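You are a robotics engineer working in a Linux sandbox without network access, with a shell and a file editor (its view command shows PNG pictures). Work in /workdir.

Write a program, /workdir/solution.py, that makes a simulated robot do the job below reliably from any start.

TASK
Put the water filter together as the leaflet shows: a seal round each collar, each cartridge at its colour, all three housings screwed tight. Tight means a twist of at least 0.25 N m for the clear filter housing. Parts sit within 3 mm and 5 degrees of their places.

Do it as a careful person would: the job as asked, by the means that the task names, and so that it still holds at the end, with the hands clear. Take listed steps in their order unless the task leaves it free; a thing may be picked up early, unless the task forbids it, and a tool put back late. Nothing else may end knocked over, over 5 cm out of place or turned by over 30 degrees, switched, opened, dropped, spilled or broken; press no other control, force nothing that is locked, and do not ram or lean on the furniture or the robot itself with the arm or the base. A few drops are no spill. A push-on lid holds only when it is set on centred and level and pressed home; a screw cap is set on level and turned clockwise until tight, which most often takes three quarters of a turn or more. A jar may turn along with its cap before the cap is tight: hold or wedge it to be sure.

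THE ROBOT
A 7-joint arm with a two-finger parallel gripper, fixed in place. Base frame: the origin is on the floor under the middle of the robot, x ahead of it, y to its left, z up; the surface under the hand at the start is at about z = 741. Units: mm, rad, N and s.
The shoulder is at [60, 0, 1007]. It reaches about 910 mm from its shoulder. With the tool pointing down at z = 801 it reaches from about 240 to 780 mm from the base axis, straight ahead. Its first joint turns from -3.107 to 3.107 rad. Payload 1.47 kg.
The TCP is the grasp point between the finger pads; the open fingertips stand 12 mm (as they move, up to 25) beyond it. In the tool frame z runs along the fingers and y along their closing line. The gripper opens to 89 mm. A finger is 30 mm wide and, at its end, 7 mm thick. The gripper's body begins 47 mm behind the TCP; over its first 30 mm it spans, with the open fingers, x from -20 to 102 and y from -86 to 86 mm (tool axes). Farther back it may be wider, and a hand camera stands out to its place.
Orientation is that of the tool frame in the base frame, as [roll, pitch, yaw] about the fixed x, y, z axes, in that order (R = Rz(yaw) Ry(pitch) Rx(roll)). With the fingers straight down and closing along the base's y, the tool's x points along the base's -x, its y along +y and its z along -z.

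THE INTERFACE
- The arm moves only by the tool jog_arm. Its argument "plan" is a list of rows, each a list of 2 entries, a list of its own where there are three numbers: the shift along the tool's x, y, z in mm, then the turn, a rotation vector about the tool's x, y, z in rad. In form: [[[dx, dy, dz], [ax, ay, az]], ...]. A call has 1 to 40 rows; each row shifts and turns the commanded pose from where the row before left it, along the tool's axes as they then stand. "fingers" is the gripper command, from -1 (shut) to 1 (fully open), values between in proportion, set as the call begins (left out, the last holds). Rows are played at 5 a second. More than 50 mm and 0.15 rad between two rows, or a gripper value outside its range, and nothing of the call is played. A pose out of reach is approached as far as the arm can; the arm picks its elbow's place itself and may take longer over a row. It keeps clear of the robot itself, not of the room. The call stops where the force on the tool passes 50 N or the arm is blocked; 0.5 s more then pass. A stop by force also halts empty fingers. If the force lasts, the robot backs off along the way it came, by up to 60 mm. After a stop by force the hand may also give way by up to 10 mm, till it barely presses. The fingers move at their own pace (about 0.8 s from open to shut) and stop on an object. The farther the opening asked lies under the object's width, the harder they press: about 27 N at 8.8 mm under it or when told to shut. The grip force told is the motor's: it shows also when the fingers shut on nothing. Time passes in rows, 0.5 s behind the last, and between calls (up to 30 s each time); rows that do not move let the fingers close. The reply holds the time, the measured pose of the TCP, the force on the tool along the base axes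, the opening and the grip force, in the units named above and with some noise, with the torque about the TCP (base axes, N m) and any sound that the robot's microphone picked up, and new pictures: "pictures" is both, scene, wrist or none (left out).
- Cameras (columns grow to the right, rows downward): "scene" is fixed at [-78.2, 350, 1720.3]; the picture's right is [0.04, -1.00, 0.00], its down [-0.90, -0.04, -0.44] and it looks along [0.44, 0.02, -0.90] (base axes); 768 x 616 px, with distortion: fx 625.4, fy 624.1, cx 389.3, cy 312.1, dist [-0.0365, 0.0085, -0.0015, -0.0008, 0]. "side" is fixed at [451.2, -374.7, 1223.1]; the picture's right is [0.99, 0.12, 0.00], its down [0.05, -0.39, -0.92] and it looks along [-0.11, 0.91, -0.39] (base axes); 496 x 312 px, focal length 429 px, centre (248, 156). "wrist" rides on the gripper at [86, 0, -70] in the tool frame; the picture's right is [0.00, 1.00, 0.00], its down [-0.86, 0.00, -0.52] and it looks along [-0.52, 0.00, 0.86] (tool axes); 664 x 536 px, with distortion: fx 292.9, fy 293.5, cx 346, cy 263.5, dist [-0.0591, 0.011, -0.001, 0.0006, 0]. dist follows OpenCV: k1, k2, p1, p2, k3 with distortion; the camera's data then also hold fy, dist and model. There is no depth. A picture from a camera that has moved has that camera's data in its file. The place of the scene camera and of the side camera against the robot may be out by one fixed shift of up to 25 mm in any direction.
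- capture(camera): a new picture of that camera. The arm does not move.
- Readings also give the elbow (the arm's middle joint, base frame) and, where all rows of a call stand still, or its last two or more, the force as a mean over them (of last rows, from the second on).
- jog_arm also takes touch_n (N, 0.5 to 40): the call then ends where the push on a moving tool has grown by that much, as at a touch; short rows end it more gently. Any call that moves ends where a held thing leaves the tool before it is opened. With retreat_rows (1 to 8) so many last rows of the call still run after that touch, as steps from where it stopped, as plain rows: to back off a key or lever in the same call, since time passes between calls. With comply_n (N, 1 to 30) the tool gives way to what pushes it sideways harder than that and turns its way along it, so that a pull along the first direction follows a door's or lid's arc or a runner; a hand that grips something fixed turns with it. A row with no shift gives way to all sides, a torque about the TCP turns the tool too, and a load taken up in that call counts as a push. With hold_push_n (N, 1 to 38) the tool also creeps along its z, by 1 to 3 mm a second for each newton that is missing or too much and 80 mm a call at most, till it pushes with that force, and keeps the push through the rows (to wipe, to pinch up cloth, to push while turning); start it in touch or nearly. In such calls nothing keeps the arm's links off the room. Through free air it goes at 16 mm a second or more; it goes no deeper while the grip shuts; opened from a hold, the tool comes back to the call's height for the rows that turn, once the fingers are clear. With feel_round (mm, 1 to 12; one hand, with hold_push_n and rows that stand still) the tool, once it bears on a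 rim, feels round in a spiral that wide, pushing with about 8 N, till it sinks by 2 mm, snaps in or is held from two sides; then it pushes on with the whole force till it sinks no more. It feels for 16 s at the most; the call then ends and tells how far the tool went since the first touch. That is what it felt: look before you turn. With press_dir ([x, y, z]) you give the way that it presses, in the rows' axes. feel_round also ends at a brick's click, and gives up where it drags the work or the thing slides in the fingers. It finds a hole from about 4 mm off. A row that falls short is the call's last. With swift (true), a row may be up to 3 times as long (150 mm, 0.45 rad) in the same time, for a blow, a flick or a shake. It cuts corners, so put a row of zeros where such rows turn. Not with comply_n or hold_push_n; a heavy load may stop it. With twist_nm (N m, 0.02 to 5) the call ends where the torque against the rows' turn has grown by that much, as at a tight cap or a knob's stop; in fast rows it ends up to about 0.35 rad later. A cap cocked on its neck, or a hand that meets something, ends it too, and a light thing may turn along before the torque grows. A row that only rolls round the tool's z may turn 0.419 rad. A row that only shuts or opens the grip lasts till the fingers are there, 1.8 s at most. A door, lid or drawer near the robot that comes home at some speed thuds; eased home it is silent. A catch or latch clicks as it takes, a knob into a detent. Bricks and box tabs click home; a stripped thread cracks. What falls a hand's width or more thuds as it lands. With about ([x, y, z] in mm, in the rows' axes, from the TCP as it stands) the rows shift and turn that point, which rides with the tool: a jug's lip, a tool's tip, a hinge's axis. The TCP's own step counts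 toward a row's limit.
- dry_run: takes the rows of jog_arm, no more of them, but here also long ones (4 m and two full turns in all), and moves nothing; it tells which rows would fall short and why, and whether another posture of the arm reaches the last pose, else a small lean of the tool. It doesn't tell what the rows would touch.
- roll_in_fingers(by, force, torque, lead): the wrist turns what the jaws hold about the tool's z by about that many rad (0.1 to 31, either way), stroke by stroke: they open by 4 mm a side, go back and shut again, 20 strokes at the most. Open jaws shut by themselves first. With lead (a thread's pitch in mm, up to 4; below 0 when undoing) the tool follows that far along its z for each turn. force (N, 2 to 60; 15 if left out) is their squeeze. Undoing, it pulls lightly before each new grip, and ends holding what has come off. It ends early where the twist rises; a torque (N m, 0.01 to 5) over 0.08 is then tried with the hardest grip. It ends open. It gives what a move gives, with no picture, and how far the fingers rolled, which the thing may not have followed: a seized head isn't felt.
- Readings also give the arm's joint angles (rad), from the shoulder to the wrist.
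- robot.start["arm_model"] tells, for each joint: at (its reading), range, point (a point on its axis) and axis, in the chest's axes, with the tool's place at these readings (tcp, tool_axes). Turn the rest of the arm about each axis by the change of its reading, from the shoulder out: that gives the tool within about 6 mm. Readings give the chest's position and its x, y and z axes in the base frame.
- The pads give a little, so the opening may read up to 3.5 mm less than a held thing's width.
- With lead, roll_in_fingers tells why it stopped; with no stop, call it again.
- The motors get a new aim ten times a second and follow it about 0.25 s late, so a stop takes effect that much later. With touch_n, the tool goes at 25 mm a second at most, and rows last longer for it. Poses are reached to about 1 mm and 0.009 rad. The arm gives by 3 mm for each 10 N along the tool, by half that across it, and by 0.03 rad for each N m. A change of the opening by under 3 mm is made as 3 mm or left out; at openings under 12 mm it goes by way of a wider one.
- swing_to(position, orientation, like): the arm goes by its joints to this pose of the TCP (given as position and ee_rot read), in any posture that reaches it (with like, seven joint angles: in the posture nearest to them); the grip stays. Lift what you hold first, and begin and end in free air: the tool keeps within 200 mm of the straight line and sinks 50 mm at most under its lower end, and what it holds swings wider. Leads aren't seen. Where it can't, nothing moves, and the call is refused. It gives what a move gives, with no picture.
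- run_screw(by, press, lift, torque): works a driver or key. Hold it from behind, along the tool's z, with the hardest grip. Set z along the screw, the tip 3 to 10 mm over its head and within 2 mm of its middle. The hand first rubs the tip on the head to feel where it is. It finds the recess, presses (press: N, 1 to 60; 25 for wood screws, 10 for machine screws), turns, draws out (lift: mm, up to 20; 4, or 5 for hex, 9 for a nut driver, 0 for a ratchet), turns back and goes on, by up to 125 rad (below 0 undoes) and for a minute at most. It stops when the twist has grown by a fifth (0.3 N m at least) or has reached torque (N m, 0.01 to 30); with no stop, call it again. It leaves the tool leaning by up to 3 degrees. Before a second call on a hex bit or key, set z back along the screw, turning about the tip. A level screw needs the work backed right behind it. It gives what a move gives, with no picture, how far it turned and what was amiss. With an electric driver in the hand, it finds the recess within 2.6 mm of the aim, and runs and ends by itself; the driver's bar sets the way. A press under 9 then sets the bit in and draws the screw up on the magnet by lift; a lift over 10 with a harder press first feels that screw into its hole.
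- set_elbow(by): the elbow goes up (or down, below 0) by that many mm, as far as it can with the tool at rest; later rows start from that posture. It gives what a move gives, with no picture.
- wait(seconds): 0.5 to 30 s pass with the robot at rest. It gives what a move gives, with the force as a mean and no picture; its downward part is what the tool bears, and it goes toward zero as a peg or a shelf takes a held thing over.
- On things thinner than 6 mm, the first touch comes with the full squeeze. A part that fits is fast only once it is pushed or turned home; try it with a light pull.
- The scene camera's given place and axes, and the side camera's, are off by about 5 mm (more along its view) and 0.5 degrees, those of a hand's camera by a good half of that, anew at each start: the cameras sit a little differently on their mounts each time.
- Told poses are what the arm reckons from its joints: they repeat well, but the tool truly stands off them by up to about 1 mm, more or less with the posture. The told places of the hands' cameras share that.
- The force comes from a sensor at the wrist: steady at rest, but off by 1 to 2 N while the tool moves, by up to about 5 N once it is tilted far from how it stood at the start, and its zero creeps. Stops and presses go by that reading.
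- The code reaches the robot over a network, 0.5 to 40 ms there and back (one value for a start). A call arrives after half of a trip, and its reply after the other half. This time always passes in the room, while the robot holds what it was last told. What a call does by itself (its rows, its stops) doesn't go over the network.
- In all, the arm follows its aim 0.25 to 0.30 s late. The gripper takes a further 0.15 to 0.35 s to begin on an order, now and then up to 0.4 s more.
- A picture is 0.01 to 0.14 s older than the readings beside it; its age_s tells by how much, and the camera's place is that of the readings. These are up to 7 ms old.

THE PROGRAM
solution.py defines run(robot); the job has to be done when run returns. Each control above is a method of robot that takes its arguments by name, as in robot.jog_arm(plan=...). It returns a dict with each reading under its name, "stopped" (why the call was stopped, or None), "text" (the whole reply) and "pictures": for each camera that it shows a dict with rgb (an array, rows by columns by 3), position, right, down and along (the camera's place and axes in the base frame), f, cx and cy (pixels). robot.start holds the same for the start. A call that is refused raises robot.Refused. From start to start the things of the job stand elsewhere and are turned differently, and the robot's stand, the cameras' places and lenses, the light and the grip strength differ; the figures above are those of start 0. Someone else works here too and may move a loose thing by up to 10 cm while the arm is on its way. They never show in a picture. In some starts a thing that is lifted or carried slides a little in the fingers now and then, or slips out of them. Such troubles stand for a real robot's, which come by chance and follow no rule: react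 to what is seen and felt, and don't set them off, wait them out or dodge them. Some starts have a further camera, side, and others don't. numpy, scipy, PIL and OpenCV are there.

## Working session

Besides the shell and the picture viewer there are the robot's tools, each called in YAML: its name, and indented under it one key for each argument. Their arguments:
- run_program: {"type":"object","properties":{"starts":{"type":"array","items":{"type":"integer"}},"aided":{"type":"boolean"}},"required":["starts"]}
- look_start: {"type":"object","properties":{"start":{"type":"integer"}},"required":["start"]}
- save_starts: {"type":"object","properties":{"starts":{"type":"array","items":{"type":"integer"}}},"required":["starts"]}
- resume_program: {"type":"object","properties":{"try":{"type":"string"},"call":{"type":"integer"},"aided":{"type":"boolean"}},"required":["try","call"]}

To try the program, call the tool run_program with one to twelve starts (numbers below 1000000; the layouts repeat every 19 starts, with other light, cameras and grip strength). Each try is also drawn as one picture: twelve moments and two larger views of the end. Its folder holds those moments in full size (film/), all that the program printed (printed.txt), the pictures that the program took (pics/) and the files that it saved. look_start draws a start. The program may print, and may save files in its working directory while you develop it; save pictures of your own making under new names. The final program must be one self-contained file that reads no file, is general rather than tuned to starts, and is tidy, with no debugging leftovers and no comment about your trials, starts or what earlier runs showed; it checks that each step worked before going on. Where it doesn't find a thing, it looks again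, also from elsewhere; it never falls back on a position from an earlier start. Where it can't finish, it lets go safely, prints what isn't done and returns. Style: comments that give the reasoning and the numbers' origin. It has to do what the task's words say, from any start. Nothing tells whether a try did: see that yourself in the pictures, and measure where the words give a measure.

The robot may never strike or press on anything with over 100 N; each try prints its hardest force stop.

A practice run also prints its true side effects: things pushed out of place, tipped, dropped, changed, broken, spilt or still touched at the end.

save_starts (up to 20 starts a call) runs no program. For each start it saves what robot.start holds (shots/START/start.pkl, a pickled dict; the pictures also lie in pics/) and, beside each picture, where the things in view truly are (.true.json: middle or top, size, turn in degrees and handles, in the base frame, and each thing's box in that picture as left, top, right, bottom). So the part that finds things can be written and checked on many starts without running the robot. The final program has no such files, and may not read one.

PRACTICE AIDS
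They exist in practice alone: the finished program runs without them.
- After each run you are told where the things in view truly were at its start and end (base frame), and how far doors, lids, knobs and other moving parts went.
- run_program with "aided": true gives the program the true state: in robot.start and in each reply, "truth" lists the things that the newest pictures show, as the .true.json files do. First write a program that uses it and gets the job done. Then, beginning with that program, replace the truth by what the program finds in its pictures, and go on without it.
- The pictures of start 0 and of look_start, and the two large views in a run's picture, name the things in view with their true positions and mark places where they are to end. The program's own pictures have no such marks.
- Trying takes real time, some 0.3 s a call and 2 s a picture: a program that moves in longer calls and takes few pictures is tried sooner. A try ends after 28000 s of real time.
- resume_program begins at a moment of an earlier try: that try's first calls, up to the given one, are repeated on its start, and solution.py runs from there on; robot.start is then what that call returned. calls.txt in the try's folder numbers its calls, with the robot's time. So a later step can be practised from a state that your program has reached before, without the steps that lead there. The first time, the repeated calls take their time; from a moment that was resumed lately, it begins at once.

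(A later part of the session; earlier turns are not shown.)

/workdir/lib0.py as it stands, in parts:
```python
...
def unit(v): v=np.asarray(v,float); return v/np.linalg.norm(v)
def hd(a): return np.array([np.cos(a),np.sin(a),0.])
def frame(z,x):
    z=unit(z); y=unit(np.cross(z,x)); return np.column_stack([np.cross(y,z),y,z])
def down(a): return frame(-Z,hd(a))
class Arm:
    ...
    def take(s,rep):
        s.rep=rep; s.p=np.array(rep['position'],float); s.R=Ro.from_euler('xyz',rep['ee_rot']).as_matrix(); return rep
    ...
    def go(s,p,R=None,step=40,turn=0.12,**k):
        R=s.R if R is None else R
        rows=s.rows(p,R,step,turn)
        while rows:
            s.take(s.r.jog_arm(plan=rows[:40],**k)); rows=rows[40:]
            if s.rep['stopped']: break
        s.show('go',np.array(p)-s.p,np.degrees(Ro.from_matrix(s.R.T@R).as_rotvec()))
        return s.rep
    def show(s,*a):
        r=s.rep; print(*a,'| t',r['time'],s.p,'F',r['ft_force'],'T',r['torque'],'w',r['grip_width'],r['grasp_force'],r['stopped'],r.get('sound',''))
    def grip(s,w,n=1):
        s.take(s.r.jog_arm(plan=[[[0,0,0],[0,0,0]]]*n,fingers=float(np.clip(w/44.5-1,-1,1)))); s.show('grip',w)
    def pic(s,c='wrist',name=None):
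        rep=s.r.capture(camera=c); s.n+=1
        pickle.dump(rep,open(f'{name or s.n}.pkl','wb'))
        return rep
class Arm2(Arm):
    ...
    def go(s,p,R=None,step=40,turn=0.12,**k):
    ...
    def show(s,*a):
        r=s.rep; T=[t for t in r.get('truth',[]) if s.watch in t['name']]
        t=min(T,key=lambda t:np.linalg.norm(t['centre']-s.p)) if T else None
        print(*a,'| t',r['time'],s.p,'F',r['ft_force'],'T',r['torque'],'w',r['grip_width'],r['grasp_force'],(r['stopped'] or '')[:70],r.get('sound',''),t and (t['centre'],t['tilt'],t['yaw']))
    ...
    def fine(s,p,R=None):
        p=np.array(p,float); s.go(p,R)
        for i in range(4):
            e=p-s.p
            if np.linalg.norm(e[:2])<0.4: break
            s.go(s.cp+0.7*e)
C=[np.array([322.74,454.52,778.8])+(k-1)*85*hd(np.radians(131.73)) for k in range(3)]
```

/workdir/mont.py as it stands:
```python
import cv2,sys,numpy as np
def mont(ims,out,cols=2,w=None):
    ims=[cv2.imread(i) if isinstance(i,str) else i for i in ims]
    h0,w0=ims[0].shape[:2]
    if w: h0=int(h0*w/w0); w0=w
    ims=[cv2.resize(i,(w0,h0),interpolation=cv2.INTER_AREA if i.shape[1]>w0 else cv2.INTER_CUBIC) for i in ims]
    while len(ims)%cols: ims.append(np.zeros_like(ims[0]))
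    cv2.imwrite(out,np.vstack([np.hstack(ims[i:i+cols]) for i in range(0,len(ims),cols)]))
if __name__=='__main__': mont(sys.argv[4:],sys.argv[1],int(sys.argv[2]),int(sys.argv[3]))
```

resume_program:
  try: "008_start0"
  call: 106
  aided: true

```text
start 0: the program ran to its end; ended at 217 s after 51 calls; force stops 0; side effects: none; picture: runs/009_start0/film.png
truly, at the start (base frame, mm): water filter base middle [307.0, 471.0, 804.0], turned 132.0 degrees; red seal ring middle [216.0, 355.0, 755.0], turned -49.0 degrees; white filter cartridge middle [521.0, 290.0, 796.0], turned 131.0 degrees; red seal ring middle [272.0, 291.0, 755.0], turned -49.0 degrees; black filter cartridge middle [426.0, 170.0, 796.0], turned 50.0 degrees; red seal ring middle [329.0, 227.0, 755.0], turned -49.0 degrees; orange filter cartridge middle [612.0, 319.0, 796.0], turned 16.0 degrees; clear filter housing middle [52.0, 481.0, 770.0], turned -75.0 degrees; clear filter housing middle [93.0, 644.0, 770.0], turned -5.0 degrees; clear filter housing middle [156.0, 718.0, 811.0], turned -64.0 degrees; seal rest middle [272.0, 291.0, 747.0], turned -49.0 degrees; water filter leaflet middle [466.0, 598.0, 874.0], turned -48.0 degrees
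truly, at the end (base frame, mm): water filter base middle [307.0, 471.0, 804.0], turned 132.0 degrees; red seal ring middle [265.0, 518.0, 781.0], turned -48.0 degrees; white filter cartridge middle [379.0, 391.0, 834.0], turned 124.0 degrees; red seal ring middle [322.0, 455.0, 781.0], turned -50.0 degrees; black filter cartridge middle [322.0, 455.0, 834.0], turned 60.0 degrees; red seal ring middle [378.0, 392.0, 781.0], turned -48.0 degrees; orange filter cartridge middle [265.0, 518.0, 834.0], turned 38.0 degrees; clear filter housing middle [52.0, 481.0, 770.0], turned -75.0 degrees; clear filter housing middle [93.0, 644.0, 770.0], turned -5.0 degrees; clear filter housing middle [156.0, 717.0, 811.0], turned -63.0 degrees; seal rest middle [273.0, 291.0, 747.0], turned -48.0 degrees; water filter leaflet middle [466.0, 598.0, 874.0], turned -48.0 degrees
770.0], 90, -75.0)
turn 2 | t 199.2 [394.1 317.1 887.2] F [0.0, -0.2, 0.2] T [0.01, 0.01, 0.0] w 0.0 21.7   ([52.0, 481.0, 770.0], 90, -75.0)
turn 3 | t 200.2 [394.4 316.6 883. ] F [0.2, -0.4, 0.2] T [0.05, 0.02, 0.0] w 0.0 22.0   ([52.0, 481.0, 770.0], 90, -75.0)
turn 4 | t 201.1 [394.4 316.9 878.3] F [0.3, -0.2, 0.0] T [0.02, 0.04, 0.01] w 0.0 21.5   ([52.0, 481.0, 770.0], 90, -75.0)
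turn 5 | t 202.1 [394.2 316.8 875.4] F [0.1, -0.4, 0.1] T [0.04, 0.02, 0.0] w 0.0 22.0   ([52.0, 481.0, 770.0], 90, -75.0)
turn 6 | t 203.0 [394.7 316.1 870.1] F [0.0, -0.5, 0.0] T [0.05, 0.01, 0.0] w 0.0 22.0   ([52.0, 481.0, 770.0], 90, -75.0)
turn 7 | t 204.0 [394.7 316.8 866.6] F [-0.2, -0.3, 0.3] T [0.02, -0.03, -0.01] w 0.0 22.1   ([52.0, 481.0, 770.0], 90, -75.0)
turn 8 | t 204.9 [394.1 317.4 863.2] F [0.4, -0.3, 0.0] T [0.03, 0.05, 0.0] w 0.0 21.7   ([52.0, 481.0, 770.0], 90, -75.0)
turn 9 | t 205.9 [393.5 318.  858.2] F [0.5, -0.5, 0.2] T [0.06, 0.08, 0.0] w 0.0 22.3   ([52.0, 481.0, 770.0], 90, -75.0)
turn 10 | t 206.8 [394.4 317.8 854.6] F [0.1, -0.4, 0.4] T [0.04, 0.01, 0.0] w 0.0 21.3   ([52.0, 481.0, 770.0], 90, -75.0)
turn 11 | t 207.8 [394.5 317.5 850.6] F [0.2, -0.5, 0.1] T [0.05, 0.01, 0.0] w 0.0 21.6   ([52.0, 481.0, 770.0], 90, -75.0)
turn 12 | t 208.8 [394.6 317.7 846.8] F [-0.1, -0.4, 0.4] T [0.06, 0.0, 0.0] w 0.0 21.5   ([52.0, 481.0, 770.0], 90, -75.0)
turn 13 | t 209.7 [394.5 317.5 842.7] F [0.0, -0.5, 0.1] T [0.07, -0.01, 0.0] w 0.0 21.9   ([52.0, 481.0, 770.0], 90, -75.0)
turn 14 | t 210.7 [394.7 317.5 838.3] F [0.1, -0.4, 0.2] T [0.04, 0.01, 0.0] w 0.0 21.9   ([52.0, 481.0, 770.0], 90, -75.0)
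turn 15 | t 211.6 [394.6 317.8 834.8] F [0.0, -0.4, 0.0] T [0.03, 0.0, 0.0] w 0.0 21.9   ([52.0, 481.0, 770.0], 90, -75.0)
turn 16 | t 212.7 [394.  317.2 829.9] F [-0.1, -0.2, -0.2] T [0.02, 0.01, 0.0] w 0.0 21.6   ([52.0, 481.0, 770.0], 90, -75.0)
turn 17 | t 213.6 [394.5 317.9 826.4] F [0.0, -0.5, 0.2] T [0.06, 0.0, 0.0] w 0.0 21.7   ([52.0, 481.0, 770.0], 90, -75.0)
turn 18 | t 214.6 [394.5 317.8 821.7] F [0.1, -0.5, 0.2] T [0.05, 0.01, 0.0] w 0.0 21.7   ([52.0, 481.0, 770.0], 90, -75.0)
turn 19 | t 215.5 [394.4 317.6 817.7] F [-0.2, -0.2, 0.3] T [0.02, -0.04, 0.01] w 0.0 21.9   ([52.0, 481.0, 770.0], 90, -75.0)
turn 20 | t 216.5 [394.5 318.  813.9] F [0.1, -0.5, 0.1] T [0.05, 0.01, 0.0] w 0.0 22.1   ([52.0, 481.0, 770.0], 90, -75.0)
turn 21 | t 217.4 [394.1 318.1 809.2] F [0.1, -0.4, 0.1] T [0.04, 0.01, 0.0] w 0.0 21.6   ([52.0, 481.0, 770.0], 90, -75.0)
```

```bash
cd /workdir; d=$(ls -d runs/* | tail -1); head -26 $d/printed.txt;  tail -1 $d/calls.txt; python3 mont.py v/a.png 3 500 $(ls $d/pics/*wrist.png | tail -n 6)
```

```text
go [-0.2 -0.2  0.2] [0. 0. 0.] | t 150.2 [ 264.4  519.7 1019.8] F [0.0, -0.3, 0.0] T [0.02, -0.01, 0.0] w 80.5 0.0   ([156.0, 718.0, 811.0], 0, -64.0)
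go [-25.1  46.   -7.5] [ 0.02  0.12 -3.6 ] | t 151.9 [181.1 672.  987.5] F [0.5, -0.7, 0.2] T [0.08, 0.06, -0.01] w 80.5 0.0   ([156.0, 718.0, 811.0], 0, -64.0)
go [-25.5  46.1  -8.1] [-0.03 -0.   -3.54] | t 153.3 [181.5 671.9 896.1] F [0.2, -0.4, 0.5] T [0.04, 0.01, 0.0] w 80.5 0.0   ([156.0, 718.0, 811.0], 0, -64.0)
go [-27.55  45.37  -9.07] [ 0.37  0.18 -3.43] | t 154.3 [165.7 704.9 891.4] F [-0.1, -0.8, 2.2] T [0.05, 0.02, 0.02] w 81.5 0.5   ([156.0, 726.0, 813.0], 6, -66.0)
go [-33.24  54.34 -12.05] [ 0.31  0.35 -3.25] | t 155.1 [164.6 705.1 892. ] F [-0.2, -1.0, 2.8] T [0.1, 0.1, 0.03] w 81.5 1.6   ([155.0, 726.0, 813.0], 6, -66.0)
go [-39.26  63.27 -14.65] [ 0.31  0.35 -3.25] | t 155.8 [164.6 705.2 891.8] F [-0.2, -1.0, 2.9] T [0.09, 0.09, 0.03] w 81.5 1.5   ([155.0, 726.0, 813.0], 6, -66.0)
go [-44.38  71.43 -17.01] [ 0.36  0.53 -3.31] | t 156.6 [163.7 706.  891.5] F [-0.2, -0.9, 2.7] T [0.08, 0.09, 0.02] w 81.5 1.1   ([155.0, 727.0, 814.0], 7, -66.0)
grip 0 | t 162.3 [163.6 705.3 891.7] F [-0.6, -1.3, 4.9] T [0.0, -0.01, 0.0] w 24.8 20.4   ([159.0, 719.0, 812.0], 3, -64.0)
go [-33.   64.1  23.6] [ 0.48  0.59 -3.37] | t 164.3 [ 189.   653.9 1036.4] F [-0.1, -0.2, 0.0] T [0.02, -0.02, 0.0] w 0.0 21.9   ([156.0, 717.0, 811.0], 0, -63.0)
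go [-13.88  76.29  26.5 ] [ 0.3   0.7  -3.31] | t 168.3 [ 393.2  314.8 1032.3] F [0.1, -0.4, 0.1] T [0.02, 0.01, 0.0] w 0.0 22.7   ([52.0, 481.0, 770.0], 90, -75.0)
go [-13.58  76.29  26.5 ] [ 0.3   0.58 -3.31] | t 169.1 [ 392.9  314.8 1020.3] F [0.0, -0.4, 0.0] T [0.05, 0.0, 0.0] w 0.0 21.4   ([52.0, 481.0, 770.0], 90, -75.0)
go [-17.79  76.39  25.85] [ 0.3   0.53 -3.42] | t 170.0 [ 387.6  368.1 1039.5] F [0.3, -0.4, 0.2] T [0.02, 0.02, -0.01] w 0.0 22.2   ([52.0, 481.0, 770.0], 90, -75.0)
go [-17.99  76.07  26.36] [ 0.3   0.53 -3.42] | t 170.8 [ 382.   384.5 1044.1] F [0.3, -0.4, -0.3] T [0.03, 0.03, -0.01] w 0.0 21.3   ([52.0, 481.0, 770.0], 90, -75.0)
go [-18.16  75.08  25.85] [ 0.3   0.64 -3.31] | t 171.5 [ 380.3  390.1 1046.5] F [0.0, -0.4, 0.1] T [0.04, 0.01, 0.0] w 0.0 21.9   ([52.0, 481.0, 770.0], 90, -75.0)
go [-17.85  75.97  26.06] [ 0.3   0.64 -3.31] | t 172.3 [ 379.3  389.9 1046.5] F [0.0, -0.5, 0.1] T [0.05, 0.01, -0.01] w 0.0 21.8   ([52.0, 481.0, 770.0], 90, -75.0)
[-0.382, 0.496, 1.567, 1.702, -0.497, 1.443, -2.813]
go [-15.28  76.49  27.2 ] [ 0.31  0.52 -3.31] | t 178.7 [394.6 314.6 926.6] F [0.0, -0.2, 0.2] T [0.02, 0.01, 0.0] w 0.0 22.2   ([52.0, 481.0, 770.0], 90, -75.0)
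go [-15.38  75.99  27.1 ] [ 0.31  0.52 -3.31] | t 179.4 [394.7 315.1 923.7] F [0.1, -0.3, 0.2] T [0.02, 0.02, 0.01] w 0.0 22.3   ([52.0, 481.0, 770.0], 90, -75.0)
go [-18.65  76.38  26.47] [ 0.19  0.41 -3.43] | t 180.4 [387.2 367.9 943.3] F [0.5, -0.1, 0.1] T [0.02, 0.05, -0.01] w 0.0 22.1   ([52.0, 481.0, 770.0], 90, -75.0)
go [-19.37  75.9   25.72] [ 0.3   0.58 -3.37] | t 181.1 [382.4 384.6 949.3] F [0.0, -0.2, -0.2] T [0.01, 0.0, 0.0] w 0.0 22.1   ([52.0, 481.0, 770.0], 90, -75.0)
go [-20.02  75.14  25.87] [ 0.3   0.58 -3.31] | t 181.9 [380.9 389.9 950.2] F [0.1, -0.2, 0.5] T [0.02, 0.01, -0.01] w 0.0 21.9   ([52.0, 481.0, 770.0], 90, -75.0)
go [-19.73  75.17  25.59] [ 0.3   0.58 -3.31] | t 182.6 [379.5 390.7 950.9] F [0.0, -0.4, 0.0] T [0.05, 0.01, 0.0] w 0.0 21.4   ([52.0, 481.0, 770.0], 90, -75.0)
go [-15.08  74.29  24.3 ] [ 0.3   0.58 -3.31] | t 196.4 [394.4 316.8 899.5] F [0.2, -0.3, 0.1] T [0.03, 0.04, 0.0] w 0.0 21.8   ([52.0, 481.0, 770.0], 90, -75.0)
turn 0 | t 197.3 [394.5 316.9 895. ] F [0.1, -0.4, 0.2] T [0.03, 0.01, 0.0] w 0.0 21.3   ([52.0, 481.0, 770.0], 90, -75.0)
turn 1 | t 198.3 [394.1 317.4 890.7] F [0.2, -0.3, 0.3] T [0.03, 0.02, 0.0] w 0.0 21.8   ([52.0, 481.0, 770.0], 90, -75.0)
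turn 2 | t 199.2 [394.1 317.1 887.2] F [0.0, -0.2, 0.2] T [0.01, 0.01, 0.0] w 0.0 21.7   ([52.0, 481.0, 770.0], 90, -75.0)
157 217.5 s capture
```

View /workdir/v/a.png

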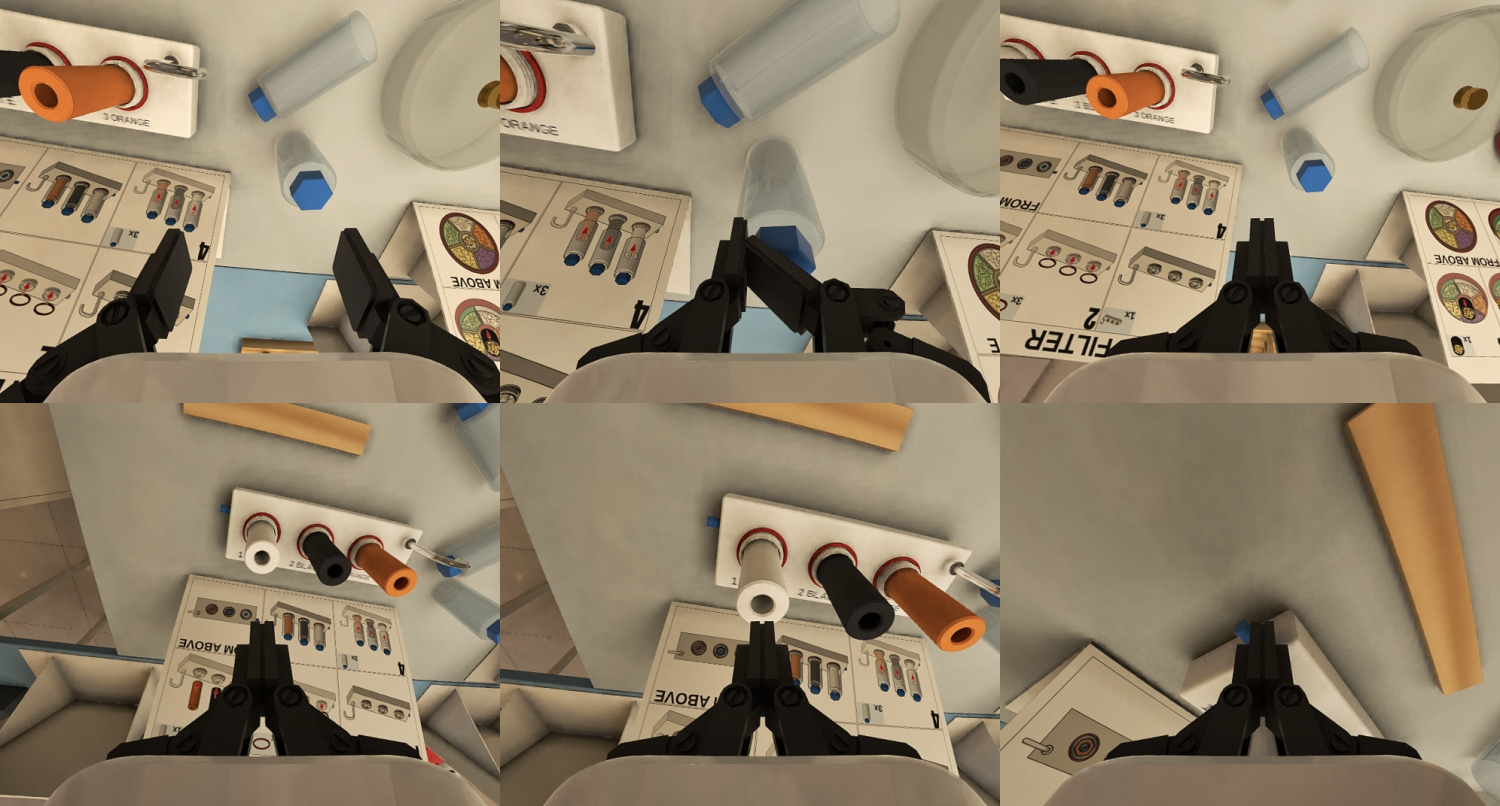

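```bash
cd /workdir; cat >> lib0.py <<'E'
class Kin:
    def __init__(s,st):
        m=st['arm_model']; c=np.array(st['chest position'])
        s.at=np.array(m['at']); s.lo,s.hi=np.array(m['range']).T
        s.pt=np.array(m['point'])+c; s.ax=np.array([unit(a) for a in m['axis']]); s.tcp=np.array(m['tcp'])+c; s.R0=Ro.from_euler('xyz',st['ee_rot']).as_matrix()
    def fk(s,q):
        R,t=np.eye(3),np.zeros(3);P=[];A=[]
        for p,a,M in zip(s.pt,s.ax,Ro.from_rotvec(s.ax*(q-s.at)[:,None]).as_matrix()):
            P.append(R@p+t);A.append(R@a);t=t+R@(p-M@p);R=R@M
        return R@s.tcp+t,R@s.R0,np.array(P),np.array(A)
    def ik(s,p,R):
        b=np.arctan2(p[1],p[0]-60);q=np.array([b,.3,0,1.7,0,1.1,0])
        for i in range(40):
            t,M,P,A=s.fk(q)
            if i==0: q[6]=np.arctan2(R[:,0]@M[:,1],R[:,0]@M[:,0]);continue
            e=np.r_[(p-t)/300,Ro.from_matrix(R@M.T).as_rotvec()]
            if np.linalg.norm(e)<1e-3: q[6]=(q[6]+np.pi)%(2*np.pi)-np.pi; return q
            J=np.c_[np.cross(A,t-P)/300,A].T;J[:,2]=0
            d=J.T@np.linalg.solve(J@J.T+1e-3*np.eye(6),e);q=q+d*min(1,.5/abs(d).max())
def swing(a,p,R):
    q=a.kin.ik(np.array(p,float),R)
    a.take(a.r.swing_to(position=list(map(float,p)),orientation=Ro.from_matrix(R).as_euler('xyz').tolist(),like=q.tolist()));a.cp,a.cR=np.array(p,float),R
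    a.show('swing',q,np.array(a.rep['joint angles']),p-a.p)
E
cat lib0.py > solution.py; cat >> solution.py <<'E'
def run(robot):
    a=Arm2(robot);a.watch='housing';print(robot.start.keys());a.kin=Kin(robot.start)
    R=down(np.radians(-64-120))
    a.go(a.cp*[1,1,0]+[0,0,1020],fingers=0.8)
    r=np.array([156,718,880.])
    swing(a,r+[0,0,100],R);a.pic()
    a.fine(r+[0,0,8]);a.grip(0,2);a.pic();a.go(r+[0,0,100]);a.pic()
    a.go(r+[0,0,180]);print(a.rep['text'][:400])
    c=C[0];R=down(np.radians(-150))
    swing(a,c+[0,0,280],R);a.fine(c+[0,0,268]);a.pic();print(a.rep['joint angles'])
    if a.rep['grip_width']<20: return
    a.go(c+[0,0,175],step=5,touch_n=4);a.fine(c+[0,0,172]);a.pic()
    a.go(c+[0,0,145],step=1.5,touch_n=5)
    for i in range(22):
        a.take(robot.jog_arm(plan=[[[0,0,0],[0,0,0.125]]]*2,hold_push_n=5,twist_nm=0.3));a.show('turn',i)
        if a.rep['stopped'] or abs(a.rep['torque'][2])>0.5: print(a.rep['text']);break
    a.pic()
E
```

```text
(no output)
```

resume_program:
  try: "008_start0"
  call: 106
  aided: true

```text
start 0: the program crashed; ended at 150 s after 1 calls; force stops 0; side effects: none; picture: runs/010_start0/film.png
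truly, at the start (base frame, mm): water filter base middle [307.0, 471.0, 804.0], turned 132.0 degrees; red seal ring middle [216.0, 355.0, 755.0], turned -49.0 degrees; white filter cartridge middle [521.0, 290.0, 796.0], turned 131.0 degrees; red seal ring middle [272.0, 291.0, 755.0], turned -49.0 degrees; black filter cartridge middle [426.0, 170.0, 796.0], turned 50.0 degrees; red seal ring middle [329.0, 227.0, 755.0], turned -49.0 degrees; orange filter cartridge middle [612.0, 319.0, 796.0], turned 16.0 degrees; clear filter housing middle [52.0, 481.0, 770.0], turned -75.0 degrees; clear filter housing middle [93.0, 644.0, 770.0], turned -5.0 degrees; clear filter housing middle [156.0, 718.0, 811.0], turned -64.0 degrees; seal rest middle [272.0, 291.0, 747.0], turned -49.0 degrees; water filter leaflet middle [466.0, 598.0, 874.0], turned -48.0 degrees
truly, at the end (base frame, mm): water filter base middle [307.0, 471.0, 804.0], turned 132.0 degrees; red seal ring middle [265.0, 518.0, 781.0], turned -48.0 degrees; white filter cartridge middle [379.0, 391.0, 834.0], turned 124.0 degrees; red seal ring middle [322.0, 455.0, 781.0], turned -50.0 degrees; black filter cartridge middle [322.0, 455.0, 834.0], turned 60.0 degrees; red seal ring middle [378.0, 392.0, 781.0], turned -48.0 degrees; orange filter cartridge middle [265.0, 518.0, 834.0], turned 38.0 degrees; clear filter housing middle [52.0, 481.0, 770.0], turned -75.0 degrees; clear filter housing middle [93.0, 644.0, 770.0], turned -5.0 degrees; clear filter housing middle [156.0, 718.0, 811.0], turned -64.0 degrees; water filter leaflet middle [466.0, 598.0, 874.0], turned -48.0 degrees; seal rest middle [273.0, 291.0, 747.0], turned -48.0 degrees
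dict_keys(['stopped', 'text', 'time', 'position', 'ee_rot', 'ft_force', 'torque', 'grip_width', 'grasp_force', 'joint angles', 'elbow', 'chest position', 'chest axes', 'taken', 'truth', 'pictures', 'arm_model'])
go [-0.2 -0.2  0.2] [0. 0. 0.] | t 150.2 [ 264.4  519.7 1019.8] F [0.0, -0.3, 0.0] T [0.02, -0.01, 0.0] w 80.5 0.0   ([156.0, 718.0, 811.0], 0, -64.0)
Traceback (most recent call last):
  File "solution.py", line 88, in run
    swing(a,r+[0,0,100],R);a.pic()
    ~~~~~^^^^^^^^^^^^^^^^^
  File "solution.py", line 81, in swing
    a.take(a.r.swing_to(position=list(map(float,p)),orientation=Ro.from_matrix(R).as_euler('xyz').tolist(),like=q.tolist()));a.cp,a.cR=np.array(p,float),R
                                                                                                                ^^^^^^^^
AttributeError: 'NoneType' object has no attribute 'tolist'
```

```bash
cd /workdir; cat lib0.py > solution.py; cat >> solution.py <<'E'
def run(robot):
    a=Arm2(robot);a.watch='housing';a.kin=Kin(robot.start)
    a.go(a.cp*[1,1,0]+[0,0,1020],fingers=0.8)
    ax=hd(np.radians(-75));th=np.radians(40)
    g=np.array([52,481,770.])+ax*22
    R=frame(-Z*np.cos(th)-ax*np.sin(th),-ax)
    p=g-R[:,2]*7
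    swing(a,p+[0,0,200],R);a.go(p-R[:,2]*80);a.pic()
    a.go(p,step=5,touch_n=5);a.grip(0,2);a.go(p+[0,0,150]);a.pic()
    b=hd(np.radians(-90))
    R2=frame(-Z*np.sin(th)-b*np.cos(th),-Z)
    R2=Ro.from_rotvec(Z*0.4).as_matrix()@R2
    p2=np.array([90,500,741+69.5+22])-R2[:,2]*7
    swing(a,p2+[0,0,80],R2);a.pic();a.pic('scene')
    a.go(p2+[0,0,10]);a.go(p2-[0,0,10],step=2,touch_n=3);a.grip(80,2);a.go(a.cp-R2[:,2]*60);a.go(a.cp+[0,0,80])
    r=np.array([90,500,880.])
    t=min([t for t in a.rep['truth'] if 'housing' in t['name']],key=lambda t:np.linalg.norm(t['centre']-r));print(t)
    r[:2]=t['centre'][:2]
    R=down(np.radians(t['yaw']%60-180))
    swing(a,r+[0,0,100],R);a.pic()
    a.fine(r+[0,0,8]);a.grip(0,2);a.pic();a.go(r+[0,0,180]);a.pic()
    c=C[0];R=down(np.radians(-150))
    swing(a,c+[0,0,280],R);a.fine(c+[0,0,268]);a.pic();print(a.rep['joint angles'])
    if a.rep['grip_width']<20: return
    a.go(c+[0,0,175],step=5,touch_n=4);a.fine(c+[0,0,172]);a.pic()
    a.go(c+[0,0,145],step=1.5,touch_n=5)
    for i in range(22):
        a.take(robot.jog_arm(plan=[[[0,0,0],[0,0,0.125]]]*2,hold_push_n=5,twist_nm=0.3));a.show('turn',i)
        if a.rep['stopped'] or abs(a.rep['torque'][2])>0.5: print(a.rep['text']);break
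    a.pic()
E
```

```text
(no output)
```

resume_program:
  try: "008_start0"
  call: 106
  aided: true

```text
start 0: the program ran to its end; ended at 182 s after 26 calls; force stops 0; side effects: none; picture: runs/011_start0/film.png
truly, at the start (base frame, mm): water filter base middle [307.0, 471.0, 804.0], turned 132.0 degrees; red seal ring middle [216.0, 355.0, 755.0], turned -49.0 degrees; white filter cartridge middle [521.0, 290.0, 796.0], turned 131.0 degrees; red seal ring middle [272.0, 291.0, 755.0], turned -49.0 degrees; black filter cartridge middle [426.0, 170.0, 796.0], turned 50.0 degrees; red seal ring middle [329.0, 227.0, 755.0], turned -49.0 degrees; orange filter cartridge middle [612.0, 319.0, 796.0], turned 16.0 degrees; clear filter housing middle [52.0, 481.0, 770.0], turned -75.0 degrees; clear filter housing middle [93.0, 644.0, 770.0], turned -5.0 degrees; clear filter housing middle [156.0, 718.0, 811.0], turned -64.0 degrees; seal rest middle [272.0, 291.0, 747.0], turned -49.0 degrees; water filter leaflet middle [466.0, 598.0, 874.0], turned -48.0 degrees
truly, at the end (base frame, mm): water filter base middle [307.0, 471.0, 804.0], turned 132.0 degrees; red seal ring middle [265.0, 518.0, 781.0], turned -48.0 degrees; white filter cartridge middle [379.0, 391.0, 834.0], turned 124.0 degrees; red seal ring middle [322.0, 455.0, 781.0], turned -50.0 degrees; black filter cartridge middle [322.0, 455.0, 834.0], turned 60.0 degrees; red seal ring middle [378.0, 392.0, 781.0], turned -48.0 degrees; orange filter cartridge middle [265.0, 518.0, 834.0], turned 38.0 degrees; clear filter housing middle [52.0, 481.0, 770.0], turned -75.0 degrees; clear filter housing middle [93.0, 644.0, 770.0], turned -5.0 degrees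; clear filter housing middle [156.0, 718.0, 811.0], turned -64.0 degrees; water filter leaflet middle [466.0, 598.0, 874.0], turned -48.0 degrees; seal rest middle [273.0, 291.0, 747.0], turned -48.0 degrees
 0.1] T [-0.08, 0.08, 0.08] w 0.0 19.2   ([52.0, 481.0, 770.0], 90, -75.0)
go [-11.54  43.1  -53.34] [-0.22  0.01  0.02] | t 159.0 [ 70.4 412.3 978.7] F [0.6, 0.3, -0.1] T [-0.04, 0.08, 0.05] w 0.0 19.6   ([52.0, 481.0, 770.0], 90, -75.0)
swing [ 1.46 -0.08  0.    2.47  1.73  0.38  1.77] [ 0.93 -0.09  0.52  2.48  1.72  0.43  1.08] [ 0.09 -0.44 -0.1 ] | t 161.6 [ 92.  495.5 917.1] F [0.8, 0.4, -0.1] T [-0.04, 0.08, 0.11] w 0.0 19.5   ([52.0, 481.0, 770.0], 90, -75.0)
go [-0.11 -0.44 -0.2 ] [0.03 0.02 0.1 ] | t 162.7 [ 92.2 495.5 847.2] F [0.7, 0.3, 0.0] T [-0.05, 0.07, 0.08] w 0.0 19.5   ([52.0, 481.0, 770.0], 90, -75.0)
go [-0.51 -0.04 -0.2 ] [ 0.08 -0.1   0.14] | t 165.2 [ 92.6 495.1 827.2] F [0.9, 0.5, 0.1] T [-0.08, 0.08, 0.11] w 0.0 19.4   ([52.0, 481.0, 770.0], 90, -75.0)
grip 80 | t 167.2 [ 92.6 495.1 827.3] F [0.9, 0.5, 0.1] T [-0.09, 0.09, 0.12] w 79.5 0.0   ([52.0, 481.0, 770.0], 90, -75.0)
go [ 0.49  0.23 -0.33] [-0.01 -0.1   0.07] | t 168.3 [109.5 452.5 865.9] F [0.9, 0.5, 0.0] T [-0.07, 0.09, 0.11] w 79.5 0.0   ([52.0, 481.0, 770.0], 90, -75.0)
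go [-0.01 -0.17 -0.23] [ 0.03 -0.21  0.1 ] | t 169.2 [110.  452.9 945.8] F [0.6, 0.9, 0.3] T [-0.11, 0.06, 0.09] w 79.5 0.1   ([52.0, 481.0, 770.0], 90, -75.0)
{'name': 'clear filter housing', 'centre': [52.0, 481.0, 770.0], 'size': [58.0, 58.0, 139.0], 'yaw': -75.0, 'tilt': 90, 'foot_top_z': [741.0, 799.0]}
swing [ 1.59  0.03  0.    1.97 -0.    1.15 -1.62] [ 1.01  0.04  0.58  1.97 -0.02  1.15 -2.33] [ 0.5 -0.1 -0.5] | t 173.9 [ 51.5 481.1 980.5] F [-0.1, -0.4, 0.0] T [0.04, -0.01, 0.0] w 79.5 0.0   ([52.0, 481.0, 770.0], 90, -75.0)
go [ 0.2 -0.3  0.3] [-0.03 -0.11 -0.1 ] | t 175.1 [ 51.8 481.3 887.7] F [0.4, -0.1, 0.2] T [0.02, 0.06, 0.01] w 79.5 0.1   ([52.0, 481.0, 770.0], 90, -75.0)
grip 0 | t 176.9 [ 52.2 480.8 887.9] F [0.0, -0.3, 0.1] T [0.03, 0.01, 0.0] w 0.0 21.8   ([52.0, 481.0, 770.0], 90, -75.0)
go [-0.6  0.4 -0.3] [0.03 0.11 0.01] | t 178.5 [  52.6  480.6 1060.3] F [0.2, -0.3, -0.4] T [0.03, 0.03, -0.02] w 0.0 22.2   ([52.0, 481.0, 770.0], 90, -75.0)
swing [ 0.89  0.09  0.    1.67 -0.    1.38 -2.06] [ 0.36  0.1   0.56  1.67 -0.06  1.38 -2.74] [ 0.92 -0.81  0.1 ] | t 180.7 [ 378.4  391.9 1058.7] F [0.1, -0.4, 0.0] T [0.04, 0.03, -0.01] w 0.0 21.8   ([52.0, 481.0, 770.0], 90, -75.0)
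go [-0.28 -0.01  0.4 ] [ 0.03 -0.11  0.17] | t 182.2 [ 379.6  391.1 1046.4] F [0.1, -0.4, 0.1] T [0.03, 0.02, 0.0] w 0.0 21.5   ([52.0, 481.0, 770.0], 90, -75.0)
[0.356, 0.103, 0.562, 1.707, -0.056, 1.349, -2.742]
```

```bash
cd /workdir; d=$(ls -d runs/* | tail -1); head -n -18 $d/printed.txt;  tail -1 $d/calls.txt; python3 mont.py v/a.png 4 450 $(ls $d/pics/*.png | tail -n 10)
```

```text
go [-0.2 -0.2  0.2] [0. 0. 0.] | t 150.2 [ 264.4  519.7 1019.8] F [0.0, -0.3, 0.0] T [0.02, -0.01, 0.0] w 80.5 0.0   ([156.0, 718.0, 811.0], 0, -64.0)
swing [ 1.6  -0.37  0.    2.66  0.73  0.23 -0.18] [ 1.94 -0.41 -0.38  2.7   0.28  0.16 -0.56] [0.06 0.7  0.06] | t 153.0 [ 58.8 454.7 975.3] F [0.6, 0.7, -0.1] T [-0.09, 0.07, 0.07] w 80.5 0.0   ([52.0, 481.0, 770.0], 90, -75.0)
132 182.2 s capture
```

View /workdir/v/a.png

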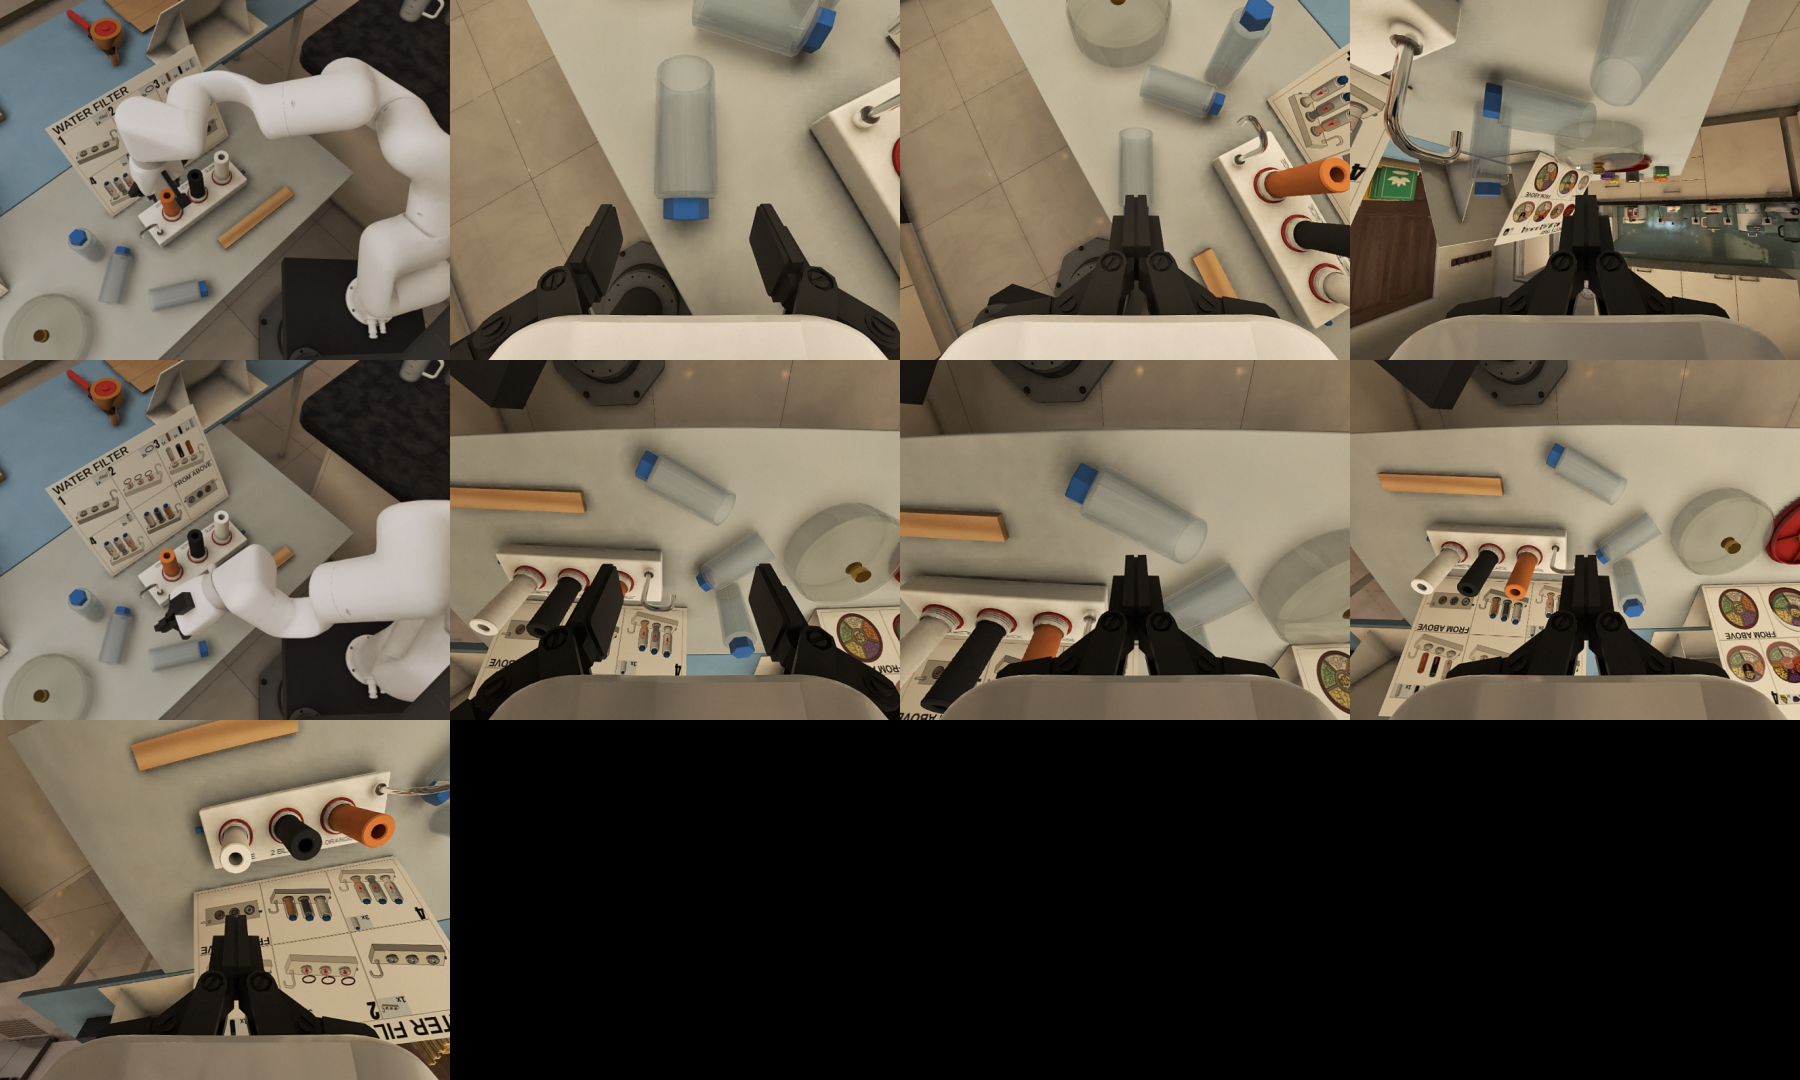

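```bash
cd /workdir; sed -n 3,6p runs/011_start0/printed.txt
```

```text
go [-0.43  0.03  0.45] [-0.34  0.01  0.02] | t 154.3 [ 72.6 405.7 836.2] F [0.6, 0.5, -0.2] T [-0.07, 0.06, 0.06] w 80.5 0.1   ([52.0, 481.0, 770.0], 90, -75.0)
go [-11.94  43.3  -53.74] [-0.26  0.01 -0.07] | t 155.5 [ 70.8 412.1 829.1] F [0.7, 0.6, 0.1] T [-0.09, 0.08, 0.07] w 80.5 0.1   ([52.0, 481.0, 770.0], 90, -75.0)
grip 0 | t 157.7 [ 70.7 412.1 829.1] F [0.8, 0.5, 0.1] T [-0.08, 0.08, 0.08] w 0.0 19.2   ([52.0, 481.0, 770.0], 90, -75.0)
go [-11.54  43.1  -53.34] [-0.22  0.01  0.02] | t 159.0 [ 70.4 412.3 978.7] F [0.6, 0.3, -0.1] T [-0.04, 0.08, 0.05] w 0.0 19.6   ([52.0, 481.0, 770.0], 90, -75.0)
```

```bash
cd /workdir; cat lib0.py > solution.py; cat >> solution.py <<'E'
def run(robot):
    a=Arm2(robot);a.watch='housing';a.kin=Kin(robot.start)
    def full(): print({k:v for k,v in a.rep.items() if k not in('truth','text','pictures','chest axes','chest position','position','ee_rot','ft_force','torque')})
    print(robot.start['joint angles'])
    print(robot.dry_run(plan=[[[0,0,10],[0,0,0]]]*8)['text'])
    p=a.p+a.R[:,2]*80
    a.go(p,step=5,touch_n=5);full();a.cp=a.p
    a.pic('scene');a.pic('side')
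    a.go(p,step=5);full()
    a.pic('scene');a.pic('side')
E
```

```text
(no output)
```

resume_program:
  try: "011_start0"
  call: 110
  aided: true

```text
start 0: the program ran to its end; ended at 156 s after 7 calls; force stops 0; side effects: none; picture: runs/012_start0/film.png
truly, at the start (base frame, mm): water filter base middle [307.0, 471.0, 804.0], turned 132.0 degrees; red seal ring middle [216.0, 355.0, 755.0], turned -49.0 degrees; white filter cartridge middle [521.0, 290.0, 796.0], turned 131.0 degrees; red seal ring middle [272.0, 291.0, 755.0], turned -49.0 degrees; black filter cartridge middle [426.0, 170.0, 796.0], turned 50.0 degrees; red seal ring middle [329.0, 227.0, 755.0], turned -49.0 degrees; orange filter cartridge middle [612.0, 319.0, 796.0], turned 16.0 degrees; clear filter housing middle [52.0, 481.0, 770.0], turned -75.0 degrees; clear filter housing middle [93.0, 644.0, 770.0], turned -5.0 degrees; clear filter housing middle [156.0, 718.0, 811.0], turned -64.0 degrees; seal rest middle [272.0, 291.0, 747.0], turned -49.0 degrees; water filter leaflet middle [466.0, 598.0, 874.0], turned -48.0 degrees
truly, at the end (base frame, mm): water filter base middle [307.0, 471.0, 804.0], turned 132.0 degrees; red seal ring middle [265.0, 518.0, 781.0], turned -48.0 degrees; white filter cartridge middle [379.0, 391.0, 834.0], turned 124.0 degrees; red seal ring middle [322.0, 455.0, 781.0], turned -50.0 degrees; black filter cartridge middle [322.0, 455.0, 834.0], turned 60.0 degrees; red seal ring middle [378.0, 392.0, 781.0], turned -48.0 degrees; orange filter cartridge middle [265.0, 518.0, 834.0], turned 38.0 degrees; clear filter housing middle [52.0, 481.0, 770.0], turned -75.0 degrees; clear filter housing middle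 [93.0, 644.0, 770.0], turned -5.0 degrees; clear filter housing middle [156.0, 718.0, 811.0], turned -64.0 degrees; seal rest middle [273.0, 291.0, 747.0], turned -48.0 degrees; clear sweets lid middle [-61.0, 779.0, 782.0], turned -45.0 degrees; water filter leaflet middle [466.0, 598.0, 874.0], turned -48.0 degrees
[2.939, -0.442, -1.47, 2.934, 0.305, -0.412, -0.824]
would fall short: row 2, 3, 4, 5, 6, 7, 8 (row 2: joint 1 at its end (1 is at the shoulder); short by 10.0 mm and 0.0 rad; another posture of the arm reaches the last pose)
go [-12.43  43.18 -54.59] [ 0.04 -0.   -0.04] | t 155.5 [ 71.2 412.3 829.3] F [0.7, 0.6, 0.0] T [-0.08, 0.07, 0.07] w 80.5 0.1   ([52.0, 481.0, 770.0], 90, -75.0)
{'stopped': None, 'time': 155.5, 'grip_width': 80.5, 'grasp_force': 0.1, 'joint angles': [3.056, -0.412, -1.614, 2.916, 0.182, -0.435, -0.721], 'elbow': [183.0, 41.9, 1275.1], 'out of reach, approached as far as the arm can': 'row 3 (row 3: joint 1 at its end (1 is at the shoulder); short by 5.0 mm and 0.0 rad)', "joints allow a turn about the tool's z of": [4.014, -2.618]}
go [-11.33  43.08 -53.69] [ 0.04 -0.   -0.04] | t 156.4 [ 70.1 412.4 828.4] F [0.7, 0.5, 0.0] T [-0.07, 0.08, 0.08] w 80.5 0.0   ([52.0, 481.0, 770.0], 90, -75.0)
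{'stopped': None, 'time': 156.4, 'grip_width': 80.5, 'grasp_force': 0.0, 'joint angles': [3.072, -0.414, -1.627, 2.916, 0.185, -0.442, -0.721], 'elbow': [184.1, 43.9, 1274.1], 'out of reach, approached as far as the arm can': 'row 1 (row 1: joint 1 at its end (1 is at the shoulder); short by 4.0 mm and 0.0 rad)', "joints allow a turn about the tool's z of": [4.014, -2.618]}
```

```bash
cd /workdir; d=$(ls -d runs/* | tail -1); python3 mont.py v/a.png 2 700 $(ls $d/pics/*.png | tail -n 2)
```

```text
(no output)
```

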